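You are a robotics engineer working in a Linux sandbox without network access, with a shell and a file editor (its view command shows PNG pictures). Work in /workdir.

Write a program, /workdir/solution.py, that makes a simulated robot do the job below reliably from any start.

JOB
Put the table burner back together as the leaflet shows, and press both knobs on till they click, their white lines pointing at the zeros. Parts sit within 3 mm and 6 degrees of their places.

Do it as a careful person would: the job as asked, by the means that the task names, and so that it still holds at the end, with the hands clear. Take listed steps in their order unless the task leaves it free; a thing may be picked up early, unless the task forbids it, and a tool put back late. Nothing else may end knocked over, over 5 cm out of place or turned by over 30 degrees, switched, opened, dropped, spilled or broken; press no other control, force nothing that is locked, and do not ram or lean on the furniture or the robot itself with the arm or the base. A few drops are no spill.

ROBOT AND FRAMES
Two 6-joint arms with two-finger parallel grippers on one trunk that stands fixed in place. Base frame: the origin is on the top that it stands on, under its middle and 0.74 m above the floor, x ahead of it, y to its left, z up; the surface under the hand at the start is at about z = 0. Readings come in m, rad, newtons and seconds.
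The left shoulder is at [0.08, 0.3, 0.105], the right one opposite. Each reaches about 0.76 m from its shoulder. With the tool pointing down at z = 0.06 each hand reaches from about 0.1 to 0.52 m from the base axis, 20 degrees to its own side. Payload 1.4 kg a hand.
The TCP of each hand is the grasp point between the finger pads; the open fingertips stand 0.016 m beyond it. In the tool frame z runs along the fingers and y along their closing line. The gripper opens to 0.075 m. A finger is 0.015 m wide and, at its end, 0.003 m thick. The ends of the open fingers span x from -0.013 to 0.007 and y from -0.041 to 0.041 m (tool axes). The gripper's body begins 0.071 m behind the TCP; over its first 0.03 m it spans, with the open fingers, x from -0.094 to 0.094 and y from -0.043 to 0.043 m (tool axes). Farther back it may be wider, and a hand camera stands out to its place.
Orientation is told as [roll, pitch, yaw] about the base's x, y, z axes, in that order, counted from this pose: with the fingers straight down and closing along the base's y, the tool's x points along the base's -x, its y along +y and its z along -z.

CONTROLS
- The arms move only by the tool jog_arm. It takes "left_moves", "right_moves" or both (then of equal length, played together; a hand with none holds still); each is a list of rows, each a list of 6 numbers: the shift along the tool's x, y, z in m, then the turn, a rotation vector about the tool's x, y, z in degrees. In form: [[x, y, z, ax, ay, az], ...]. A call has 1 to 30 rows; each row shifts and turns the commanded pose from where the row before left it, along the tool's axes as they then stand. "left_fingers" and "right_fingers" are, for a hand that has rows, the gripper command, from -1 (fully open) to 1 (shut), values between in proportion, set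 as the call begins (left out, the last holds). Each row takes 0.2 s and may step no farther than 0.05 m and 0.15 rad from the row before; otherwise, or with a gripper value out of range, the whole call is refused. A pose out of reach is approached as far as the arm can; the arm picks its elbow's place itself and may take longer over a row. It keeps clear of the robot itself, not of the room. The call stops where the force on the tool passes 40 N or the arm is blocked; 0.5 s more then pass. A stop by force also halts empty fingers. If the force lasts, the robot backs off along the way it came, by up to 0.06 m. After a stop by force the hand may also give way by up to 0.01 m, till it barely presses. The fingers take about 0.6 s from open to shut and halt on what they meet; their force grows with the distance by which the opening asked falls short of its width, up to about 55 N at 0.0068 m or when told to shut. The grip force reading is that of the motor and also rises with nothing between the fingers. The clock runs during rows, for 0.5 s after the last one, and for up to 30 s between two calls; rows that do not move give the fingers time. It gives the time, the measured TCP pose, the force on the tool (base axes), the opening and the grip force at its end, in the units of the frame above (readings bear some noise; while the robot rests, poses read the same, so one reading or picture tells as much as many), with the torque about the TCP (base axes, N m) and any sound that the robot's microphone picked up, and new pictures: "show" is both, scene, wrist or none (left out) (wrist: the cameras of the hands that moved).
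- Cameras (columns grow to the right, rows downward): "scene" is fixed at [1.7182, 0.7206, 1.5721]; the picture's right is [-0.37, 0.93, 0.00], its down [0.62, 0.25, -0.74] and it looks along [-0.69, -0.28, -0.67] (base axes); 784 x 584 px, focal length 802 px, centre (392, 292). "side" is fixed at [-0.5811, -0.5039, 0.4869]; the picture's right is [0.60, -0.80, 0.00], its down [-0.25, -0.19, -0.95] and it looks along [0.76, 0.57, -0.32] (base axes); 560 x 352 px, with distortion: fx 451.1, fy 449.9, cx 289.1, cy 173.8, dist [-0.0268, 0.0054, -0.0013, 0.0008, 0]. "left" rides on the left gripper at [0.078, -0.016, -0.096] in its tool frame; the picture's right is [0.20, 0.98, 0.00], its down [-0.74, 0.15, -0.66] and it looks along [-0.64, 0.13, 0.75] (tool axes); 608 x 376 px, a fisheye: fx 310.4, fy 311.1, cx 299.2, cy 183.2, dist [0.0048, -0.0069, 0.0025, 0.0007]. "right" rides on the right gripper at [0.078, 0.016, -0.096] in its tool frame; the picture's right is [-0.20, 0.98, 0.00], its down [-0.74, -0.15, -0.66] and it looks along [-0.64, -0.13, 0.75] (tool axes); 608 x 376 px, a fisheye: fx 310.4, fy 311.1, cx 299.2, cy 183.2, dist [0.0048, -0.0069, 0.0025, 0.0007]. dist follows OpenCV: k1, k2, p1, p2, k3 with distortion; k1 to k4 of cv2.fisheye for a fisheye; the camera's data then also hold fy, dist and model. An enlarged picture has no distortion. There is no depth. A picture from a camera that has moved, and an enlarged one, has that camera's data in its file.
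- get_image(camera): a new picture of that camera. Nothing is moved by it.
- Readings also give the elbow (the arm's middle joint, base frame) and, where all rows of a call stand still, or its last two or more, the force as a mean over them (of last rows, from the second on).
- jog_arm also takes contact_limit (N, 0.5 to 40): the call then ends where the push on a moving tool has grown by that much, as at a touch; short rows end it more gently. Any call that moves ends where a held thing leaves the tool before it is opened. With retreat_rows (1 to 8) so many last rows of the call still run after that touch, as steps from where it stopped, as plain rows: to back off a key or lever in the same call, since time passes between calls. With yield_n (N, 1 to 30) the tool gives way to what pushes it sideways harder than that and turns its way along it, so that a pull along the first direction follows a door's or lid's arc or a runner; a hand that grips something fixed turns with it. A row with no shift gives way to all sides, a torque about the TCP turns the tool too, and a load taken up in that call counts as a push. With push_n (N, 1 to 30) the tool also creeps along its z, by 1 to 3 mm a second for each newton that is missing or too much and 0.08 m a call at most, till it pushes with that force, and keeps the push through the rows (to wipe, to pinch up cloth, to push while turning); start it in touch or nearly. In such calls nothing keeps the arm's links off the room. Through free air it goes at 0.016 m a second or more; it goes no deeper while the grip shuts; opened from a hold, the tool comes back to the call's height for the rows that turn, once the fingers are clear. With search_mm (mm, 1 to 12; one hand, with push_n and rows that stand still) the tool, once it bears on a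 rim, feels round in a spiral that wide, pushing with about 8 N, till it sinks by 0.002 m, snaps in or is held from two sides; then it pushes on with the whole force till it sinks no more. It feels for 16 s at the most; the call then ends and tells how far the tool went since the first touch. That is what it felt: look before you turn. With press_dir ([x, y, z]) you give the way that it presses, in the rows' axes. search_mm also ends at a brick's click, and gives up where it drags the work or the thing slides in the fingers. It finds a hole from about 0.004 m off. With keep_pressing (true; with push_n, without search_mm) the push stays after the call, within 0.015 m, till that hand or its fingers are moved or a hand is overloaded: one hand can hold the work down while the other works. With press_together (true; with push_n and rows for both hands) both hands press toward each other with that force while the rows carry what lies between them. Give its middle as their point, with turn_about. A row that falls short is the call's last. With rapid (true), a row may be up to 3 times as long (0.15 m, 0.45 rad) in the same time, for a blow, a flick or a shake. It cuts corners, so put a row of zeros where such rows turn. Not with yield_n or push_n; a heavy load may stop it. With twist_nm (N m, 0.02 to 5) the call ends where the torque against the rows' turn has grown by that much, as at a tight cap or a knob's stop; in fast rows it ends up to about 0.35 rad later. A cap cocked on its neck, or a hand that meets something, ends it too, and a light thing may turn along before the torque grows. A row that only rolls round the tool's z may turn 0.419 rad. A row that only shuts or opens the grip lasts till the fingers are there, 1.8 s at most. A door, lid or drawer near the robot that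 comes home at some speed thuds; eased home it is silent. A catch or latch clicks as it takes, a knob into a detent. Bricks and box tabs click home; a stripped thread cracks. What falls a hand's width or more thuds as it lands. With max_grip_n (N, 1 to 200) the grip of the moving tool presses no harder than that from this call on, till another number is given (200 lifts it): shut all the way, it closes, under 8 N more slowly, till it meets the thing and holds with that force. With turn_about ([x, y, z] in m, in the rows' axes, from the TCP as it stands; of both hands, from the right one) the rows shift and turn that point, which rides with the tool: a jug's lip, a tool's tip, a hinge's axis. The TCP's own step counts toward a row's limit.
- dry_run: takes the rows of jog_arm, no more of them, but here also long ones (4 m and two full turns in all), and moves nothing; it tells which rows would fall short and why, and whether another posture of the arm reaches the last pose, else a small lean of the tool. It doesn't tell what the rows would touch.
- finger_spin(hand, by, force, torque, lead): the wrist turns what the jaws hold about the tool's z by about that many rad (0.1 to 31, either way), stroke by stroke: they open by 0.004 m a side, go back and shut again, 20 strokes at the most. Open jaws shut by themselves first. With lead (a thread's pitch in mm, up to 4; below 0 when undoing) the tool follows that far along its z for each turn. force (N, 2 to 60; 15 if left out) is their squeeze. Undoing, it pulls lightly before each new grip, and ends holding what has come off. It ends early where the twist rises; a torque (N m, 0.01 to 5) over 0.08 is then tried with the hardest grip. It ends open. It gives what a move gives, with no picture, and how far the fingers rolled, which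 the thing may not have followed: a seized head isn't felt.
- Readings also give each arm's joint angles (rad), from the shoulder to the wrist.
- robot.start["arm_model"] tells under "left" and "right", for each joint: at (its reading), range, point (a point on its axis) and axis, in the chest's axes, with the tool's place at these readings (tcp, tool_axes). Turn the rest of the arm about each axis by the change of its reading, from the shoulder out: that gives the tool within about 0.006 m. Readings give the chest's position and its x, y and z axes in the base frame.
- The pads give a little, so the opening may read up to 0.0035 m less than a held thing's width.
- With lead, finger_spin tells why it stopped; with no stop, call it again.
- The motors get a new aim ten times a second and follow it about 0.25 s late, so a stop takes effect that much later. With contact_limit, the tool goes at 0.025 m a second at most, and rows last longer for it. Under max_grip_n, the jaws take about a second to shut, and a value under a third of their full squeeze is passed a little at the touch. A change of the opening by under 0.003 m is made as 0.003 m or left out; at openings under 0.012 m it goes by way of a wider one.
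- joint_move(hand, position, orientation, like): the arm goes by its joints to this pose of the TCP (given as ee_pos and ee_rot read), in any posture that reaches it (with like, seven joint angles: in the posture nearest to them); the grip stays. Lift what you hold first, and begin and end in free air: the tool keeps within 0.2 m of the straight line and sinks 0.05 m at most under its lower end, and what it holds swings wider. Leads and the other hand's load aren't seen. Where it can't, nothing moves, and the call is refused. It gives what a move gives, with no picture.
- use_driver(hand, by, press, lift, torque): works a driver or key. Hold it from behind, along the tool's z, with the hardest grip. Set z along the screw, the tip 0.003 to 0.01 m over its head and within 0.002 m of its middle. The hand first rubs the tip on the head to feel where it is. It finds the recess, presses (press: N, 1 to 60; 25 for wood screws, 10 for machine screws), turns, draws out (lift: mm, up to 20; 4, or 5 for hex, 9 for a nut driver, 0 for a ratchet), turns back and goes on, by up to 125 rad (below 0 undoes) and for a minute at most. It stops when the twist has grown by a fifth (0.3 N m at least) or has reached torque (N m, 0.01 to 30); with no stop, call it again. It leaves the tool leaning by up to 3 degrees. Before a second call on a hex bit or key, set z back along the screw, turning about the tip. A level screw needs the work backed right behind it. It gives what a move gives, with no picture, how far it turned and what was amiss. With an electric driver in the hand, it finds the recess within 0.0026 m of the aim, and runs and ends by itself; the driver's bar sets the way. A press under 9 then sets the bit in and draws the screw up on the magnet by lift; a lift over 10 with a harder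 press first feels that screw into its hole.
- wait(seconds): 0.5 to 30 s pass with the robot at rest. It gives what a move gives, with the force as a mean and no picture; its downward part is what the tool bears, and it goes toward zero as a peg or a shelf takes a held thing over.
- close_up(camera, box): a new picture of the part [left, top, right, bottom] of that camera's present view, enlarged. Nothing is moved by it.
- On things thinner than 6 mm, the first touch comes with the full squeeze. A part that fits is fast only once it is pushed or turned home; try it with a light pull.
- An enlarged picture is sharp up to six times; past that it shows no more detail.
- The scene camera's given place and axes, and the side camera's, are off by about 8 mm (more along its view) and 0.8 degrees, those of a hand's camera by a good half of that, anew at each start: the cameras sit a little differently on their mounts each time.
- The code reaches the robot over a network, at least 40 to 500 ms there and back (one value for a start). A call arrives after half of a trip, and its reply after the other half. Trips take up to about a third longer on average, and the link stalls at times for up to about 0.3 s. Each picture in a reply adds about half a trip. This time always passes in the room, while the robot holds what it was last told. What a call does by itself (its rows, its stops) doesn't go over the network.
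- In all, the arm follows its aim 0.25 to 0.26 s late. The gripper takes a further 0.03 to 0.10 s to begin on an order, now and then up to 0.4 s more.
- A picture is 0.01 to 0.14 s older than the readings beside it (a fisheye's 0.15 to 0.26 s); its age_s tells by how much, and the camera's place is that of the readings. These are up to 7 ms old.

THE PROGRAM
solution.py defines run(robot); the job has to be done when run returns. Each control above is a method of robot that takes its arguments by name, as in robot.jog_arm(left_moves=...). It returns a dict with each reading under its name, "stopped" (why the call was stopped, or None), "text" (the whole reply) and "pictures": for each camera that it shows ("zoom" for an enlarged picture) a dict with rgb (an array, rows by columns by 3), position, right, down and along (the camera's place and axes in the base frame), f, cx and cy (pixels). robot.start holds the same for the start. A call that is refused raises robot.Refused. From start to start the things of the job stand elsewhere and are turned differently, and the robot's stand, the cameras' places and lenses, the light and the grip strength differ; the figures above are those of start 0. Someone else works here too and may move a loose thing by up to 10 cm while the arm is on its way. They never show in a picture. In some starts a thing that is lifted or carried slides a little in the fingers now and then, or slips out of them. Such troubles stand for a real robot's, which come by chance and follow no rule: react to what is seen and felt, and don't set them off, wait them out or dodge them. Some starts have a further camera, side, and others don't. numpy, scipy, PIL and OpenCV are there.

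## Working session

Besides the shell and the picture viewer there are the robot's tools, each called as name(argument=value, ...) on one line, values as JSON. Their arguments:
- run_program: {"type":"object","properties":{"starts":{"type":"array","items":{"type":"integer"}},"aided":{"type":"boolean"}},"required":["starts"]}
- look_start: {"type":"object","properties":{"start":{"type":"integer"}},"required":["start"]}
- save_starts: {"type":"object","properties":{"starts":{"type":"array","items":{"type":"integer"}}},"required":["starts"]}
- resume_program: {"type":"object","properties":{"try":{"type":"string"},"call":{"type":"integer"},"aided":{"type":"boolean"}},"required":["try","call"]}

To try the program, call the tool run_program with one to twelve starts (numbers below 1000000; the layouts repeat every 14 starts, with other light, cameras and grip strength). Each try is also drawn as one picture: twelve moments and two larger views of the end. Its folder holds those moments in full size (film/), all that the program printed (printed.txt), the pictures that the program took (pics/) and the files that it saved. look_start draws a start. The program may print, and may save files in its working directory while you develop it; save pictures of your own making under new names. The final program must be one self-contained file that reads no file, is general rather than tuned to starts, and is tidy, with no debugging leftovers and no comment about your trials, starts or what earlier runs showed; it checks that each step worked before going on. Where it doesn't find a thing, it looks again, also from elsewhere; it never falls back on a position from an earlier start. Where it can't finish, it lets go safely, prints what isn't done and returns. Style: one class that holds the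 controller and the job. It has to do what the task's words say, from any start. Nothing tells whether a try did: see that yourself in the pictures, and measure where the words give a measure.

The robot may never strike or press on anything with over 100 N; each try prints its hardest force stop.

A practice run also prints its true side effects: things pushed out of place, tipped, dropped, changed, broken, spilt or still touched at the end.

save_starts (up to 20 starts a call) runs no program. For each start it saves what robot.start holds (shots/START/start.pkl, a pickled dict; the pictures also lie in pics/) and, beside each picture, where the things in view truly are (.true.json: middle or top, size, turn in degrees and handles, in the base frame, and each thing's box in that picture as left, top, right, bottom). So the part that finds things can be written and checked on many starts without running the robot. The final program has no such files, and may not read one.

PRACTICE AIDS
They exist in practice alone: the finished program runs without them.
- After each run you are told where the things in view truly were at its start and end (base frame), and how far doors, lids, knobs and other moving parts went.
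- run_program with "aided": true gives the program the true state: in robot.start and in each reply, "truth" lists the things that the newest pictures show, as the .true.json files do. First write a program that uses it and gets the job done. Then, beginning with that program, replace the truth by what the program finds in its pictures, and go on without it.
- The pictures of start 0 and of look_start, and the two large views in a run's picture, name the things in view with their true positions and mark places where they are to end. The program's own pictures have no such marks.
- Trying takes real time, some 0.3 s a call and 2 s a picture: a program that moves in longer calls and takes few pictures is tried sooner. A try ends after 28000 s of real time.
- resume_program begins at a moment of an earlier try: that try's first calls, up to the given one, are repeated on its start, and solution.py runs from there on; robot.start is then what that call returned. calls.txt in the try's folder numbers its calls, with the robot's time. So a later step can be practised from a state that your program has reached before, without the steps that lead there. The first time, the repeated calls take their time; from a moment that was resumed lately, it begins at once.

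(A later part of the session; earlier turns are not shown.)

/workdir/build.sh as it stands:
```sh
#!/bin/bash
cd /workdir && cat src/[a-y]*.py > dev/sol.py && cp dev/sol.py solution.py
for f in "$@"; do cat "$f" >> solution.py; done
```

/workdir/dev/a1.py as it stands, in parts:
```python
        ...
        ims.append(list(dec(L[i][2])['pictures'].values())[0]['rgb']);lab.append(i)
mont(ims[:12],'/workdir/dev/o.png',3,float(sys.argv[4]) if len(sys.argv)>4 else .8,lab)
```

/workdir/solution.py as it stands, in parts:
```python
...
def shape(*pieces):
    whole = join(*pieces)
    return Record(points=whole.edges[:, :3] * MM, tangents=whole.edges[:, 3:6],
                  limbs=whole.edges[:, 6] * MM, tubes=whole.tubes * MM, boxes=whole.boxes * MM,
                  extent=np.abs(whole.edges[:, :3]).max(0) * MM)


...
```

run_program(starts=[166,1058,1017,1056,1004,1006,1011,1046,1060,1024,1053,1009])

```text
start 166: the program ran to its end; ended at 812 s after 452 calls; force stops 0; side effects: none; picture: runs/059_start166/film.png
truly, at the start (base frame, m): table burner middle [0.268, 0.093, 0.033], turned 167.0 degrees; drip ring middle [0.256, 0.481, 0.011], turned -91.0 degrees; large burner body middle [0.446, 0.351, 0.022], turned -91.0 degrees; large flame crown middle [0.382, -0.234, 0.012], turned -86.0 degrees; large burner cap middle [0.278, 0.354, 0.011], turned -91.0 degrees; pan support middle [0.412, 0.474, 0.031], turned -91.0 degrees; drip ring middle [0.284, -0.368, 0.011], turned -86.0 degrees; small burner body middle [0.467, -0.228, 0.022], turned -86.0 degrees; small flame crown middle [0.361, 0.353, 0.012], turned -91.0 degrees; small burner cap middle [0.299, -0.239, 0.011], turned -86.0 degrees; pan support middle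 [0.44, -0.352, 0.031], turned -86.0 degrees; gas knob middle [0.211, 0.378, 0.016], turned -56.0 degrees; gas knob middle [0.234, -0.267, 0.016], turned -121.0 degrees; right burner tray middle [0.362, -0.31, 0.007], turned -86.0 degrees; left burner tray middle [0.337, 0.428, 0.007], turned -91.0 degrees; burner leaflet middle [0.637, 0.068, 0.133], turned -87.0 degrees
truly, at the end (base frame, m): table burner middle [0.268, 0.093, 0.033], turned 167.0 degrees; drip ring middle [0.185, 0.083, 0.057], turned 168.0 degrees; large burner body middle [0.338, 0.048, 0.052], turned -180.0 degrees; large flame crown middle [0.339, 0.048, 0.073], turned -24.0 degrees; large burner cap middle [0.339, 0.048, 0.082], turned 16.0 degrees; pan support middle [0.186, 0.082, 0.071], turned 167.0 degrees; drip ring middle [0.339, 0.048, 0.057], turned 62.0 degrees; small burner body middle [0.186, 0.083, 0.052], turned -24.0 degrees; small flame crown middle [0.186, 0.083, 0.073], turned 46.0 degrees; small burner cap middle [0.186, 0.083, 0.082], turned 171.0 degrees; pan support middle [0.339, 0.047, 0.071], turned -13.0 degrees; gas knob middle [0.21, 0.188, 0.065], turned 167.0 degrees; gas knob middle [0.362, 0.153, 0.065], turned 166.0 degrees; left burner tray middle [0.337, 0.428, 0.007], turned -91.0 degrees; red staff t-shirt middle [0.188, -0.587, 0.044], its own corners (two of the hem, then the upper outer ends) [[0.179, -0.493, 0.005], [0.207, -0.597, 0.002], [0.058, -0.506, 0.012], [0.247, -0.517, 0.001]], the middle of its top edge [0.155, -0.698, 0.005], 12% lying open; right burner tray middle [0.362, -0.31, 0.007], turned -86.0 degrees
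Setback: the drip ring isn't where it was seen before.
The burner is put together.

start 1058: the program ran to its end; ended at 684 s after 420 calls; force stops 0; side effects: none; picture: runs/059_start1058/film.png
truly, at the start (base frame, m): table burner middle [0.289, 0.068, 0.033], turned -165.0 degrees; drip ring middle [0.282, 0.452, 0.011], turned -97.0 degrees; large burner body middle [0.457, 0.303, 0.022], turned -97.0 degrees; large flame crown middle [0.376, -0.225, 0.012], turned -89.0 degrees; large burner cap middle [0.291, 0.323, 0.011], turned -97.0 degrees; pan support middle [0.437, 0.428, 0.031], turned -97.0 degrees; drip ring middle [0.271, -0.354, 0.011], turned -89.0 degrees; small burner body middle [0.461, -0.224, 0.022], turned -89.0 degrees; small flame crown middle [0.373, 0.313, 0.012], turned -97.0 degrees; small burner cap middle [0.293, -0.226, 0.011], turned -89.0 degrees; pan support middle [0.428, -0.347, 0.031], turned -89.0 degrees; gas knob middle [0.227, 0.353, 0.016], turned -62.0 degrees; gas knob middle [0.233, -0.237, 0.016], turned -151.0 degrees; right burner tray middle [0.352, -0.301, 0.007], turned -89.0 degrees; left burner tray middle [0.357, 0.39, 0.007], turned -97.0 degrees; burner leaflet middle [0.645, 0.05, 0.133], turned -90.0 degrees
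truly, at the end (base frame, m): table burner middle [0.289, 0.068, 0.033], turned -165.0 degrees; drip ring middle [0.371, 0.062, 0.057], turned 104.0 degrees; large burner body middle [0.371, 0.06, 0.052], turned -142.0 degrees; large flame crown middle [0.371, 0.06, 0.073], turned -26.0 degrees; large burner cap middle [0.371, 0.059, 0.082], turned -161.0 degrees; pan support middle [0.372, 0.061, 0.071], turned -165.0 degrees; drip ring middle [0.219, 0.021, 0.057], turned -151.0 degrees; small burner body middle [0.22, 0.021, 0.052], turned 121.0 degrees; small flame crown middle [0.221, 0.021, 0.073], turned 8.0 degrees; small burner cap middle [0.221, 0.021, 0.082], turned 166.0 degrees; pan support middle [0.22, 0.02, 0.071], turned 15.0 degrees; gas knob middle [0.344, 0.165, 0.065], turned -166.0 degrees; gas knob middle [0.193, 0.125, 0.065], turned -165.0 degrees; red staff t-shirt middle [0.188, -0.587, 0.044], its own corners (two of the hem, then the upper outer ends) [[0.179, -0.493, 0.005], [0.207, -0.597, 0.002], [0.058, -0.506, 0.012], [0.247, -0.517, 0.001]], the middle of its top edge [0.155, -0.698, 0.005], 12% lying open; left burner tray middle [0.357, 0.39, 0.007], turned -97.0 degrees; right burner tray middle [0.352, -0.301, 0.007], turned -89.0 degrees
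The burner is put together.

start 1017: the program ran to its end; ended at 680 s after 438 calls; force stops 0; side effects: none; picture: runs/059_start1017/film.png
truly, at the start (base frame, m): table burner middle [0.26, -0.15, 0.033], turned 81.0 degrees; drip ring middle [0.316, 0.303, 0.011], turned -99.0 degrees; large burner body middle [0.485, 0.147, 0.022], turned -99.0 degrees; large flame crown middle [0.4, -0.42, 0.012], turned -90.0 degrees; large burner cap middle [0.319, 0.174, 0.011], turned -99.0 degrees; pan support middle [0.47, 0.273, 0.031], turned -99.0 degrees; drip ring middle [0.293, -0.547, 0.011], turned -90.0 degrees; small burner body middle [0.485, -0.42, 0.022], turned -90.0 degrees; small flame crown middle [0.401, 0.161, 0.012], turned -99.0 degrees; small burner cap middle [0.317, -0.42, 0.011], turned -90.0 degrees; pan support middle [0.45, -0.542, 0.031], turned -90.0 degrees; gas knob middle [0.257, 0.208, 0.016], turned -64.0 degrees; gas knob middle [0.059, -0.459, 0.012], turned 36.0 degrees; left burner tray middle [0.389, 0.239, 0.007], turned -99.0 degrees; right burner tray middle [0.375, -0.495, 0.007], turned -90.0 degrees; burner leaflet middle [0.645, -0.15, 0.133], turned -90.0 degrees
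truly, at the end (base frame, m): table burner middle [0.26, -0.15, 0.033], turned 81.0 degrees; drip ring middle [0.244, -0.069, 0.057], turned -113.0 degrees; large burner body middle [0.22, -0.223, 0.052], turned 179.0 degrees; large flame crown middle [0.22, -0.223, 0.073], turned -145.0 degrees; large burner cap middle [0.219, -0.223, 0.082], turned -171.0 degrees; pan support middle [0.246, -0.068, 0.071], turned 171.0 degrees; drip ring middle [0.219, -0.223, 0.057], turned -69.0 degrees; small burner body middle [0.245, -0.069, 0.052], turned -25.0 degrees; small flame crown middle [0.246, -0.068, 0.073], turned -169.0 degrees; small burner cap middle [0.245, -0.069, 0.082], turned 156.0 degrees; pan support middle [0.22, -0.223, 0.071], turned -9.0 degrees; gas knob middle [0.351, -0.086, 0.065], turned 81.0 degrees; gas knob middle [0.327, -0.24, 0.065], turned 81.0 degrees; right burner tray middle [0.375, -0.495, 0.007], turned -90.0 degrees; left burner tray middle [0.389, 0.239, 0.007], turned -99.0 degrees; red staff t-shirt middle [0.188, -0.787, 0.044], its own corners (two of the hem, then the upper outer ends) [[0.179, -0.693, 0.005], [0.207, -0.797, 0.002], [0.058, -0.706, 0.012], [0.247, -0.717, 0.001]], the middle of its top edge [0.155, -0.898, 0.005], 12% lying open
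The burner is put together.

start 1056: the program ran to its end; ended at 654 s after 423 calls; force stops 0; side effects: none; picture: runs/059_start1056/film.png
truly, at the start (base frame, m): table burner middle [0.288, 0.021, 0.033], turned 21.0 degrees; drip ring middle [0.269, 0.41, 0.011], turned -87.0 degrees; large burner body middle [0.467, 0.293, 0.022], turned -87.0 degrees; large flame crown middle [0.401, -0.256, 0.012], turned -95.0 degrees; large burner cap middle [0.299, 0.285, 0.011], turned -87.0 degrees; pan support middle [0.427, 0.413, 0.031], turned -87.0 degrees; drip ring middle [0.283, -0.372, 0.011], turned -95.0 degrees; small burner body middle [0.486, -0.264, 0.022], turned -95.0 degrees; small flame crown middle [0.382, 0.289, 0.012], turned -87.0 degrees; small burner cap middle [0.319, -0.248, 0.011], turned -95.0 degrees; pan support middle [0.44, -0.382, 0.031], turned -95.0 degrees; gas knob middle [0.231, 0.304, 0.016], turned -52.0 degrees; gas knob middle [0.239, -0.251, 0.016], turned -126.0 degrees; right burner tray middle [0.369, -0.328, 0.007], turned -95.0 degrees; left burner tray middle [0.354, 0.362, 0.007], turned -87.0 degrees; burner leaflet middle [0.645, 0.05, 0.133], turned -90.0 degrees
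truly, at the end (base frame, m): table burner middle [0.288, 0.021, 0.033], turned 21.0 degrees; drip ring middle [0.352, 0.076, 0.057], turned 128.0 degrees; large burner body middle [0.205, 0.02, 0.052], turned 54.0 degrees; large flame crown middle [0.206, 0.02, 0.073], turned -30.0 degrees; large burner cap middle [0.205, 0.02, 0.082], turned 39.0 degrees; pan support middle [0.351, 0.075, 0.071], turned -159.0 degrees; drip ring middle [0.204, 0.02, 0.057], turned -56.0 degrees; small burner body middle [0.351, 0.075, 0.052], turned -44.0 degrees; small flame crown middle [0.351, 0.076, 0.073], turned -142.0 degrees; small burner cap middle [0.351, 0.075, 0.082], turned -104.0 degrees; pan support middle [0.205, 0.02, 0.071], turned -159.0 degrees; gas knob middle [0.389, -0.026, 0.065], turned 20.0 degrees; gas knob middle [0.243, -0.081, 0.065], turned 21.0 degrees; red staff t-shirt middle [0.188, -0.587, 0.044], its own corners (two of the hem, then the upper outer ends) [[0.179, -0.493, 0.005], [0.207, -0.597, 0.002], [0.058, -0.506, 0.012], [0.247, -0.517, 0.001]], the middle of its top edge [0.155, -0.698, 0.005], 12% lying open; left burner tray middle [0.354, 0.362, 0.007], turned -87.0 degrees; right burner tray middle [0.369, -0.328, 0.007], turned -95.0 degrees
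Setback: the large flame crown isn't where it was seen before.
The burner is put together.

start 1004: the program ran to its end; ended at 738 s after 459 calls; force stops 0; side effects: none; picture: runs/059_start1004/film.png
truly, at the start (base frame, m): table burner middle [0.338, 0.1, 0.033], turned -103.0 degrees; drip ring middle [0.274, 0.549, 0.011], turned -100.0 degrees; large burner body middle [0.44, 0.39, 0.022], turned -100.0 degrees; large flame crown middle [0.4, -0.17, 0.012], turned -90.0 degrees; large burner cap middle [0.275, 0.42, 0.011], turned -100.0 degrees; pan support middle [0.428, 0.516, 0.031], turned -100.0 degrees; drip ring middle [0.293, -0.297, 0.011], turned -90.0 degrees; small burner body middle [0.485, -0.17, 0.022], turned -90.0 degrees; small flame crown middle [0.357, 0.405, 0.012], turned -100.0 degrees; small burner cap middle [0.317, -0.17, 0.011], turned -90.0 degrees; pan support middle [0.45, -0.292, 0.031], turned -90.0 degrees; gas knob middle [0.213, 0.455, 0.016], turned -65.0 degrees; gas knob middle [0.168, -0.204, 0.012], turned -9.0 degrees; right burner tray middle [0.375, -0.245, 0.007], turned -90.0 degrees; left burner tray middle [0.345, 0.484, 0.007], turned -100.0 degrees; burner leaflet middle [0.645, 0.1, 0.133], turned -90.0 degrees
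truly, at the end (base frame, m): table burner middle [0.338, 0.1, 0.033], turned -103.0 degrees; drip ring middle [0.383, 0.171, 0.057], turned 167.0 degrees; large burner body middle [0.383, 0.17, 0.052], turned -158.0 degrees; large flame crown middle [0.384, 0.17, 0.073], turned 77.0 degrees; large burner cap middle [0.383, 0.17, 0.082], turned -113.0 degrees; pan support middle [0.383, 0.17, 0.071], turned 166.0 degrees; drip ring middle [0.348, 0.016, 0.057], turned 47.0 degrees; small burner body middle [0.346, 0.018, 0.052], turned 92.0 degrees; small flame crown middle [0.346, 0.017, 0.073], turned 36.0 degrees; small burner cap middle [0.347, 0.018, 0.082], turned -12.0 degrees; pan support middle [0.347, 0.018, 0.071], turned -13.0 degrees; gas knob middle [0.278, 0.195, 0.065], turned -104.0 degrees; gas knob middle [0.242, 0.043, 0.065], turned -103.0 degrees; red staff t-shirt middle [0.188, -0.537, 0.044], its own corners (two of the hem, then the upper outer ends) [[0.179, -0.443, 0.005], [0.207, -0.547, 0.002], [0.058, -0.456, 0.012], [0.247, -0.467, 0.001]], the middle of its top edge [0.155, -0.648, 0.005], 12% lying open; left burner tray middle [0.345, 0.483, 0.007], turned -100.0 degrees; right burner tray middle [0.375, -0.245, 0.007], turned -90.0 degrees
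Setback: the fingers didn't get down to the knob.
The burner is put together.

start 1006: the program ran to its end; ended at 701 s after 434 calls; force stops 0; side effects: none; picture: runs/059_start1006/film.png
truly, at the start (base frame, m): table burner middle [0.268, 0.093, 0.033], turned 167.0 degrees; drip ring middle [0.256, 0.481, 0.011], turned -91.0 degrees; large burner body middle [0.446, 0.351, 0.022], turned -91.0 degrees; large flame crown middle [0.382, -0.234, 0.012], turned -86.0 degrees; large burner cap middle [0.278, 0.354, 0.011], turned -91.0 degrees; pan support middle [0.412, 0.474, 0.031], turned -91.0 degrees; drip ring middle [0.284, -0.368, 0.011], turned -86.0 degrees; small burner body middle [0.467, -0.228, 0.022], turned -86.0 degrees; small flame crown middle [0.361, 0.353, 0.012], turned -91.0 degrees; small burner cap middle [0.299, -0.239, 0.011], turned -86.0 degrees; pan support middle [0.44, -0.352, 0.031], turned -86.0 degrees; gas knob middle [0.211, 0.378, 0.016], turned -56.0 degrees; gas knob middle [0.234, -0.267, 0.016], turned -121.0 degrees; right burner tray middle [0.362, -0.31, 0.007], turned -86.0 degrees; left burner tray middle [0.337, 0.428, 0.007], turned -91.0 degrees; burner leaflet middle [0.637, 0.068, 0.133], turned -87.0 degrees
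truly, at the end (base frame, m): table burner middle [0.268, 0.093, 0.033], turned 167.0 degrees; drip ring middle [0.338, 0.049, 0.057], turned 167.0 degrees; large burner body middle [0.337, 0.048, 0.052], turned -179.0 degrees; large flame crown middle [0.337, 0.048, 0.073], turned -114.0 degrees; large burner cap middle [0.337, 0.047, 0.082], turned -114.0 degrees; pan support middle [0.186, 0.083, 0.071], turned 167.0 degrees; drip ring middle [0.185, 0.083, 0.057], turned -56.0 degrees; small burner body middle [0.186, 0.083, 0.052], turned -24.0 degrees; small flame crown middle [0.186, 0.083, 0.073], turned -149.0 degrees; small burner cap middle [0.186, 0.083, 0.082], turned -99.0 degrees; pan support middle [0.337, 0.048, 0.071], turned -13.0 degrees; gas knob middle [0.21, 0.188, 0.065], turned 167.0 degrees; gas knob middle [0.362, 0.153, 0.065], turned 167.0 degrees; left burner tray middle [0.337, 0.428, 0.007], turned -91.0 degrees; red staff t-shirt middle [0.188, -0.587, 0.044], its own corners (two of the hem, then the upper outer ends) [[0.179, -0.493, 0.005], [0.207, -0.597, 0.002], [0.058, -0.506, 0.012], [0.247, -0.517, 0.001]], the middle of its top edge [0.155, -0.698, 0.005], 12% lying open; right burner tray middle [0.362, -0.31, 0.007], turned -86.0 degrees
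Setback: the large burner cap slipped out of the left hand.
The burner is put together.

start 1011: the program ran to its end; ended at 741 s after 423 calls; force stops 0; side effects: none; picture: runs/059_start1011/film.png
truly, at the start (base frame, m): table burner middle [0.363, 0.137, 0.033], turned -179.0 degrees; drip ring middle [0.269, 0.478, 0.011], turned -86.0 degrees; large burner body middle [0.469, 0.364, 0.022], turned -86.0 degrees; large flame crown middle [0.39, -0.195, 0.012], turned -92.0 degrees; large burner cap middle [0.301, 0.353, 0.011], turned -86.0 degrees; pan support middle [0.426, 0.484, 0.031], turned -86.0 degrees; drip ring middle [0.279, -0.319, 0.011], turned -92.0 degrees; small burner body middle [0.475, -0.198, 0.022], turned -92.0 degrees; small flame crown middle [0.384, 0.359, 0.012], turned -86.0 degrees; small burner cap middle [0.307, -0.193, 0.011], turned -92.0 degrees; pan support middle [0.437, -0.319, 0.031], turned -92.0 degrees; gas knob middle [0.233, 0.371, 0.016], turned -51.0 degrees; gas knob middle [0.248, -0.206, 0.016], turned -116.0 degrees; right burner tray middle [0.363, -0.27, 0.007], turned -92.0 degrees; left burner tray middle [0.354, 0.432, 0.007], turned -86.0 degrees; burner leaflet middle [0.645, 0.1, 0.133], turned -90.0 degrees
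truly, at the end (base frame, m): table burner middle [0.363, 0.137, 0.033], turned -179.0 degrees; drip ring middle [0.442, 0.111, 0.057], turned -178.0 degrees; large burner body middle [0.442, 0.11, 0.052], turned -131.0 degrees; large flame crown middle [0.442, 0.111, 0.073], turned -2.0 degrees; large burner cap middle [0.441, 0.111, 0.082], turned -145.0 degrees; pan support middle [0.441, 0.111, 0.071], turned -179.0 degrees; drip ring middle [0.286, 0.108, 0.057], turned 61.0 degrees; small burner body middle [0.286, 0.108, 0.052], turned -91.0 degrees; small flame crown middle [0.286, 0.109, 0.073], turned -161.0 degrees; small burner cap middle [0.286, 0.109, 0.082], turned 120.0 degrees; pan support middle [0.286, 0.108, 0.071], turned 1.0 degrees; gas knob middle [0.284, 0.216, 0.065], turned -179.0 degrees; gas knob middle [0.44, 0.218, 0.065], turned -179.0 degrees; red staff t-shirt middle [0.188, -0.537, 0.044], its own corners (two of the hem, then the upper outer ends) [[0.179, -0.443, 0.005], [0.207, -0.547, 0.002], [0.058, -0.456, 0.012], [0.247, -0.467, 0.001]], the middle of its top edge [0.155, -0.648, 0.005], 12% lying open; left burner tray middle [0.354, 0.432, 0.007], turned -86.0 degrees; right burner tray middle [0.363, -0.27, 0.007], turned -92.0 degrees
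The burner is put together.

start 1046: the program ran to its end; ended at 795 s after 440 calls; force stops 0; side effects: none; picture: runs/059_start1046/film.png
truly, at the start (base frame, m): table burner middle [0.338, 0.1, 0.033], turned -103.0 degrees; drip ring middle [0.274, 0.549, 0.011], turned -100.0 degrees; large burner body middle [0.44, 0.39, 0.022], turned -100.0 degrees; large flame crown middle [0.4, -0.17, 0.012], turned -90.0 degrees; large burner cap middle [0.275, 0.42, 0.011], turned -100.0 degrees; pan support middle [0.428, 0.516, 0.031], turned -100.0 degrees; drip ring middle [0.293, -0.297, 0.011], turned -90.0 degrees; small burner body middle [0.485, -0.17, 0.022], turned -90.0 degrees; small flame crown middle [0.357, 0.405, 0.012], turned -100.0 degrees; small burner cap middle [0.317, -0.17, 0.011], turned -90.0 degrees; pan support middle [0.45, -0.292, 0.031], turned -90.0 degrees; gas knob middle [0.213, 0.455, 0.016], turned -65.0 degrees; gas knob middle [0.168, -0.204, 0.012], turned -9.0 degrees; right burner tray middle [0.375, -0.245, 0.007], turned -90.0 degrees; left burner tray middle [0.345, 0.484, 0.007], turned -100.0 degrees; burner leaflet middle [0.645, 0.1, 0.133], turned -90.0 degrees
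truly, at the end (base frame, m): table burner middle [0.338, 0.1, 0.033], turned -103.0 degrees; drip ring middle [0.383, 0.17, 0.057], turned 167.0 degrees; large burner body middle [0.383, 0.169, 0.052], turned 37.0 degrees; large flame crown middle [0.383, 0.169, 0.073], turned -103.0 degrees; large burner cap middle [0.383, 0.169, 0.082], turned -128.0 degrees; pan support middle [0.383, 0.17, 0.071], turned 167.0 degrees; drip ring middle [0.346, 0.017, 0.057], turned 46.0 degrees; small burner body middle [0.346, 0.017, 0.052], turned 91.0 degrees; small flame crown middle [0.346, 0.017, 0.073], turned 36.0 degrees; small burner cap middle [0.347, 0.017, 0.082], turned -15.0 degrees; pan support middle [0.347, 0.018, 0.071], turned -13.0 degrees; gas knob middle [0.278, 0.195, 0.065], turned -104.0 degrees; gas knob middle [0.242, 0.043, 0.065], turned -103.0 degrees; red staff t-shirt middle [0.188, -0.537, 0.044], its own corners (two of the hem, then the upper outer ends) [[0.179, -0.443, 0.005], [0.207, -0.547, 0.002], [0.058, -0.456, 0.012], [0.247, -0.467, 0.001]], the middle of its top edge [0.155, -0.648, 0.005], 12% lying open; left burner tray middle [0.345, 0.484, 0.007], turned -100.0 degrees; right burner tray middle [0.375, -0.245, 0.007], turned -90.0 degrees
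Setback: the small burner cap isn't where it was seen before.
The burner is put together.

start 1060: the program ran to its end; ended at 773 s after 469 calls; force stops 0; side effects: none; picture: runs/059_start1060/film.png
truly, at the start (base frame, m): table burner middle [0.338, 0.1, 0.033], turned -103.0 degrees; drip ring middle [0.274, 0.549, 0.011], turned -100.0 degrees; large burner body middle [0.44, 0.39, 0.022], turned -100.0 degrees; large flame crown middle [0.4, -0.17, 0.012], turned -90.0 degrees; large burner cap middle [0.275, 0.42, 0.011], turned -100.0 degrees; pan support middle [0.428, 0.516, 0.031], turned -100.0 degrees; drip ring middle [0.293, -0.297, 0.011], turned -90.0 degrees; small burner body middle [0.485, -0.17, 0.022], turned -90.0 degrees; small flame crown middle [0.357, 0.405, 0.012], turned -100.0 degrees; small burner cap middle [0.317, -0.17, 0.011], turned -90.0 degrees; pan support middle [0.45, -0.292, 0.031], turned -90.0 degrees; gas knob middle [0.213, 0.455, 0.016], turned -65.0 degrees; gas knob middle [0.168, -0.204, 0.012], turned -9.0 degrees; right burner tray middle [0.375, -0.245, 0.007], turned -90.0 degrees; left burner tray middle [0.345, 0.484, 0.007], turned -100.0 degrees; burner leaflet middle [0.645, 0.1, 0.133], turned -90.0 degrees
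truly, at the end (base frame, m): table burner middle [0.338, 0.1, 0.033], turned -103.0 degrees; drip ring middle [0.382, 0.171, 0.057], turned 167.0 degrees; large burner body middle [0.383, 0.17, 0.052], turned -159.0 degrees; large flame crown middle [0.383, 0.17, 0.073], turned -103.0 degrees; large burner cap middle [0.383, 0.169, 0.082], turned -129.0 degrees; pan support middle [0.383, 0.17, 0.071], turned 167.0 degrees; drip ring middle [0.347, 0.018, 0.057], turned 46.0 degrees; small burner body middle [0.346, 0.018, 0.052], turned 92.0 degrees; small flame crown middle [0.347, 0.018, 0.073], turned 37.0 degrees; small burner cap middle [0.346, 0.018, 0.082], turned -13.0 degrees; pan support middle [0.347, 0.019, 0.071], turned -13.0 degrees; gas knob middle [0.278, 0.195, 0.065], turned -104.0 degrees; gas knob middle [0.242, 0.043, 0.065], turned -104.0 degrees; red staff t-shirt middle [0.188, -0.537, 0.044], its own corners (two of the hem, then the upper outer ends) [[0.179, -0.443, 0.005], [0.207, -0.547, 0.002], [0.058, -0.456, 0.012], [0.247, -0.467, 0.001]], the middle of its top edge [0.155, -0.648, 0.005], 12% lying open; left burner tray middle [0.345, 0.484, 0.007], turned -100.0 degrees; right burner tray middle [0.375, -0.245, 0.007], turned -90.0 degrees
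Setback: the fingers didn't get down to the knob.
The burner is put together.

start 1024: the program ran to its end; ended at 740 s after 407 calls; force stops 0; side effects: none; picture: runs/059_start1024/film.png
truly, at the start (base frame, m): table burner middle [0.303, 0.062, 0.033], turned 159.0 degrees; drip ring middle [0.27, 0.451, 0.011], turned -88.0 degrees; large burner body middle [0.467, 0.333, 0.022], turned -88.0 degrees; large flame crown middle [0.39, -0.225, 0.012], turned -91.0 degrees; large burner cap middle [0.299, 0.326, 0.011], turned -88.0 degrees; pan support middle [0.427, 0.453, 0.031], turned -88.0 degrees; drip ring middle [0.281, -0.351, 0.011], turned -91.0 degrees; small burner body middle [0.475, -0.227, 0.022], turned -91.0 degrees; small flame crown middle [0.382, 0.329, 0.012], turned -88.0 degrees; small burner cap middle [0.307, -0.224, 0.011], turned -91.0 degrees; pan support middle [0.438, -0.348, 0.031], turned -91.0 degrees; gas knob middle [0.231, 0.346, 0.016], turned -53.0 degrees; gas knob middle [0.253, -0.252, 0.016], turned 90.0 degrees; right burner tray middle [0.364, -0.3, 0.007], turned -91.0 degrees; left burner tray middle [0.354, 0.403, 0.007], turned -88.0 degrees; burner leaflet middle [0.649, 0.092, 0.133], turned -90.0 degrees
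truly, at the end (base frame, m): table burner middle [0.303, 0.062, 0.033], turned 159.0 degrees; drip ring middle [0.22, 0.063, 0.057], turned 141.0 degrees; large burner body middle [0.366, 0.009, 0.052], turned -139.0 degrees; large flame crown middle [0.366, 0.009, 0.073], turned 143.0 degrees; large burner cap middle [0.366, 0.009, 0.082], turned -65.0 degrees; pan support middle [0.221, 0.064, 0.071], turned 159.0 degrees; drip ring middle [0.367, 0.008, 0.057], turned 57.0 degrees; small burner body middle [0.22, 0.063, 0.052], turned 128.0 degrees; small flame crown middle [0.219, 0.063, 0.073], turned -155.0 degrees; small burner cap middle [0.219, 0.063, 0.082], turned 8.0 degrees; pan support middle [0.366, 0.009, 0.071], turned -21.0 degrees; gas knob middle [0.404, 0.109, 0.065], turned 159.0 degrees; gas knob middle [0.259, 0.165, 0.065], turned 159.0 degrees; red staff t-shirt middle [0.188, -0.587, 0.044], its own corners (two of the hem, then the upper outer ends) [[0.179, -0.493, 0.005], [0.207, -0.597, 0.002], [0.058, -0.506, 0.012], [0.247, -0.517, 0.001]], the middle of its top edge [0.155, -0.698, 0.005], 12% lying open; left burner tray middle [0.354, 0.403, 0.007], turned -88.0 degrees; right burner tray middle [0.364, -0.3, 0.007], turned -91.0 degrees
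The burner is put together.

start 1053: the program ran to its end; ended at 691 s after 428 calls; force stops 0; side effects: none; picture: runs/059_start1053/film.png
truly, at the start (base frame, m): table burner middle [0.363, 0.137, 0.033], turned -179.0 degrees; drip ring middle [0.269, 0.478, 0.011], turned -86.0 degrees; large burner body middle [0.469, 0.364, 0.022], turned -86.0 degrees; large flame crown middle [0.39, -0.195, 0.012], turned -92.0 degrees; large burner cap middle [0.301, 0.353, 0.011], turned -86.0 degrees; pan support middle [0.426, 0.484, 0.031], turned -86.0 degrees; drip ring middle [0.279, -0.319, 0.011], turned -92.0 degrees; small burner body middle [0.475, -0.198, 0.022], turned -92.0 degrees; small flame crown middle [0.384, 0.359, 0.012], turned -86.0 degrees; small burner cap middle [0.307, -0.193, 0.011], turned -92.0 degrees; pan support middle [0.437, -0.319, 0.031], turned -92.0 degrees; gas knob middle [0.233, 0.371, 0.016], turned -51.0 degrees; gas knob middle [0.248, -0.206, 0.016], turned -116.0 degrees; right burner tray middle [0.363, -0.27, 0.007], turned -92.0 degrees; left burner tray middle [0.354, 0.432, 0.007], turned -86.0 degrees; burner leaflet middle [0.645, 0.1, 0.133], turned -90.0 degrees
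truly, at the end (base frame, m): table burner middle [0.363, 0.137, 0.033], turned -179.0 degrees; drip ring middle [0.442, 0.111, 0.057], turned -179.0 degrees; large burner body middle [0.441, 0.111, 0.052], turned -130.0 degrees; large flame crown middle [0.441, 0.111, 0.073], turned 165.0 degrees; large burner cap middle [0.441, 0.111, 0.082], turned -145.0 degrees; pan support middle [0.443, 0.111, 0.071], turned -179.0 degrees; drip ring middle [0.286, 0.108, 0.057], turned 61.0 degrees; small burner body middle [0.286, 0.109, 0.052], turned -76.0 degrees; small flame crown middle [0.286, 0.109, 0.073], turned 33.0 degrees; small burner cap middle [0.285, 0.109, 0.082], turned 120.0 degrees; pan support middle [0.286, 0.107, 0.071], turned 1.0 degrees; gas knob middle [0.284, 0.216, 0.065], turned -179.0 degrees; gas knob middle [0.44, 0.218, 0.065], turned -179.0 degrees; red staff t-shirt middle [0.188, -0.537, 0.044], its own corners (two of the hem, then the upper outer ends) [[0.179, -0.443, 0.005], [0.207, -0.547, 0.002], [0.058, -0.456, 0.012], [0.247, -0.467, 0.001]], the middle of its top edge [0.155, -0.648, 0.005], 12% lying open; left burner tray middle [0.354, 0.432, 0.007], turned -86.0 degrees; right burner tray middle [0.363, -0.27, 0.007], turned -92.0 degrees
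The burner is put together.

start 1009: the program ran to its end; ended at 760 s after 400 calls; force stops 0; side effects: none; picture: runs/059_start1009/film.png
truly, at the start (base frame, m): table burner middle [0.309, 0.059, 0.033], turned -165.0 degrees; drip ring middle [0.269, 0.406, 0.011], turned -88.0 degrees; large burner body middle [0.466, 0.287, 0.022], turned -88.0 degrees; large flame crown middle [0.41, -0.247, 0.012], turned -86.0 degrees; large burner cap middle [0.298, 0.28, 0.011], turned -88.0 degrees; pan support middle [0.426, 0.408, 0.031], turned -88.0 degrees; drip ring middle [0.313, -0.382, 0.011], turned -86.0 degrees; small burner body middle [0.494, -0.24, 0.022], turned -86.0 degrees; small flame crown middle [0.381, 0.284, 0.012], turned -88.0 degrees; small burner cap middle [0.327, -0.253, 0.011], turned -86.0 degrees; pan support middle [0.469, -0.365, 0.031], turned -86.0 degrees; gas knob middle [0.231, 0.3, 0.016], turned -53.0 degrees; right burner tray middle [0.391, -0.324, 0.007], turned -86.0 degrees; left burner tray middle [0.353, 0.357, 0.007], turned -88.0 degrees; burner leaflet middle [0.645, 0.05, 0.133], turned -90.0 degrees; red staff t-shirt middle [0.188, -0.587, 0.044], its own corners (two of the hem, then the upper outer ends) [[0.179, -0.493, 0.005], [0.207, -0.597, 0.002], [0.058, -0.506, 0.012], [0.247, -0.517, 0.001]], the middle of its top edge [0.155, -0.698, 0.005], 12% lying open
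truly, at the end (base frame, m): table burner middle [0.309, 0.059, 0.033], turned -165.0 degrees; drip ring middle [0.241, 0.013, 0.057], turned 106.0 degrees; large burner body middle [0.392, 0.052, 0.052], turned -119.0 degrees; large flame crown middle [0.392, 0.052, 0.073], turned -26.0 degrees; large burner cap middle [0.391, 0.052, 0.082], turned -44.0 degrees; pan support middle [0.391, 0.052, 0.071], turned -165.0 degrees; drip ring middle [0.393, 0.052, 0.057], turned 49.0 degrees; small burner body middle [0.241, 0.013, 0.052], turned 139.0 degrees; small flame crown middle [0.241, 0.014, 0.073], turned 16.0 degrees; small burner cap middle [0.241, 0.013, 0.082], turned 153.0 degrees; pan support middle [0.24, 0.012, 0.071], turned 15.0 degrees; gas knob middle [0.213, 0.117, 0.065], turned -165.0 degrees; gas knob middle [0.364, 0.157, 0.065], turned -165.0 degrees; red staff t-shirt middle [0.188, -0.587, 0.044], its own corners (two of the hem, then the upper outer ends) [[0.179, -0.493, 0.005], [0.207, -0.597, 0.002], [0.058, -0.506, 0.012], [0.247, -0.517, 0.001]], the middle of its top edge [0.155, -0.698, 0.005], 12% lying open; left burner tray middle [0.353, 0.357, 0.007], turned -88.0 degrees; right burner tray middle [0.391, -0.324, 0.007], turned -86.0 degrees
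The burner is put together.
```

```bash
cd /workdir; diff -r src dev/src_052 && cmp solution.py runs/059_start1009/solution.py && echo same; ls runs/059_start1056/pics | grep png | tail -6; python - <<'EOF'
import cv2,glob,numpy as np
ims=[]
for s in (1056,1058,1006,1024,166,1009):
    f=sorted(glob.glob(f'runs/059_start{s}/pics/*.png'))[-3]
    im=cv2.imread(f);im=cv2.resize(im,(420,int(420*im.shape[0]/im.shape[1])));im=np.pad(im,((0,420-im.shape[0]),(0,0),(0,0)));cv2.putText(im,str(s),(5,20),0,.6,(0,255,255),2);ims.append(im)
cv2.imwrite('dev/o.png',np.vstack([np.hstack(ims[:3]),np.hstack(ims[3:])]))
EOF
```

```text
same
441_zoom.png
450_zoom.png
452_zoom.png
459_zoom.png
463_zoom.png
466_zoom.png
```

View /workdir/dev/o.png

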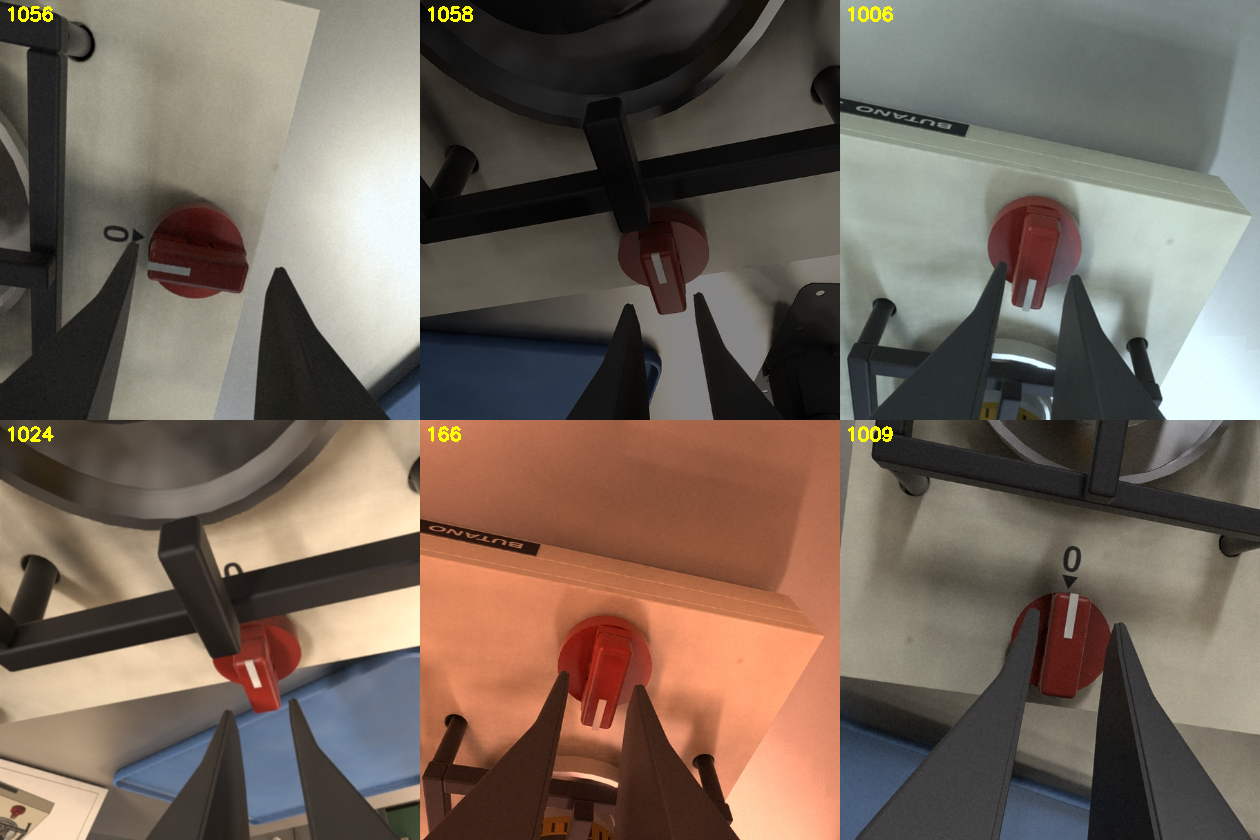

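```bash
cd /workdir && cp solution.py /tmp/sol_before.py && ./build.sh && cmp solution.py /tmp/sol_before.py && echo same && wc solution.py && diff -r src dev/src_052 && echo src_same
```

```text
same
 1809 11778 95433 solution.py
src_same
```

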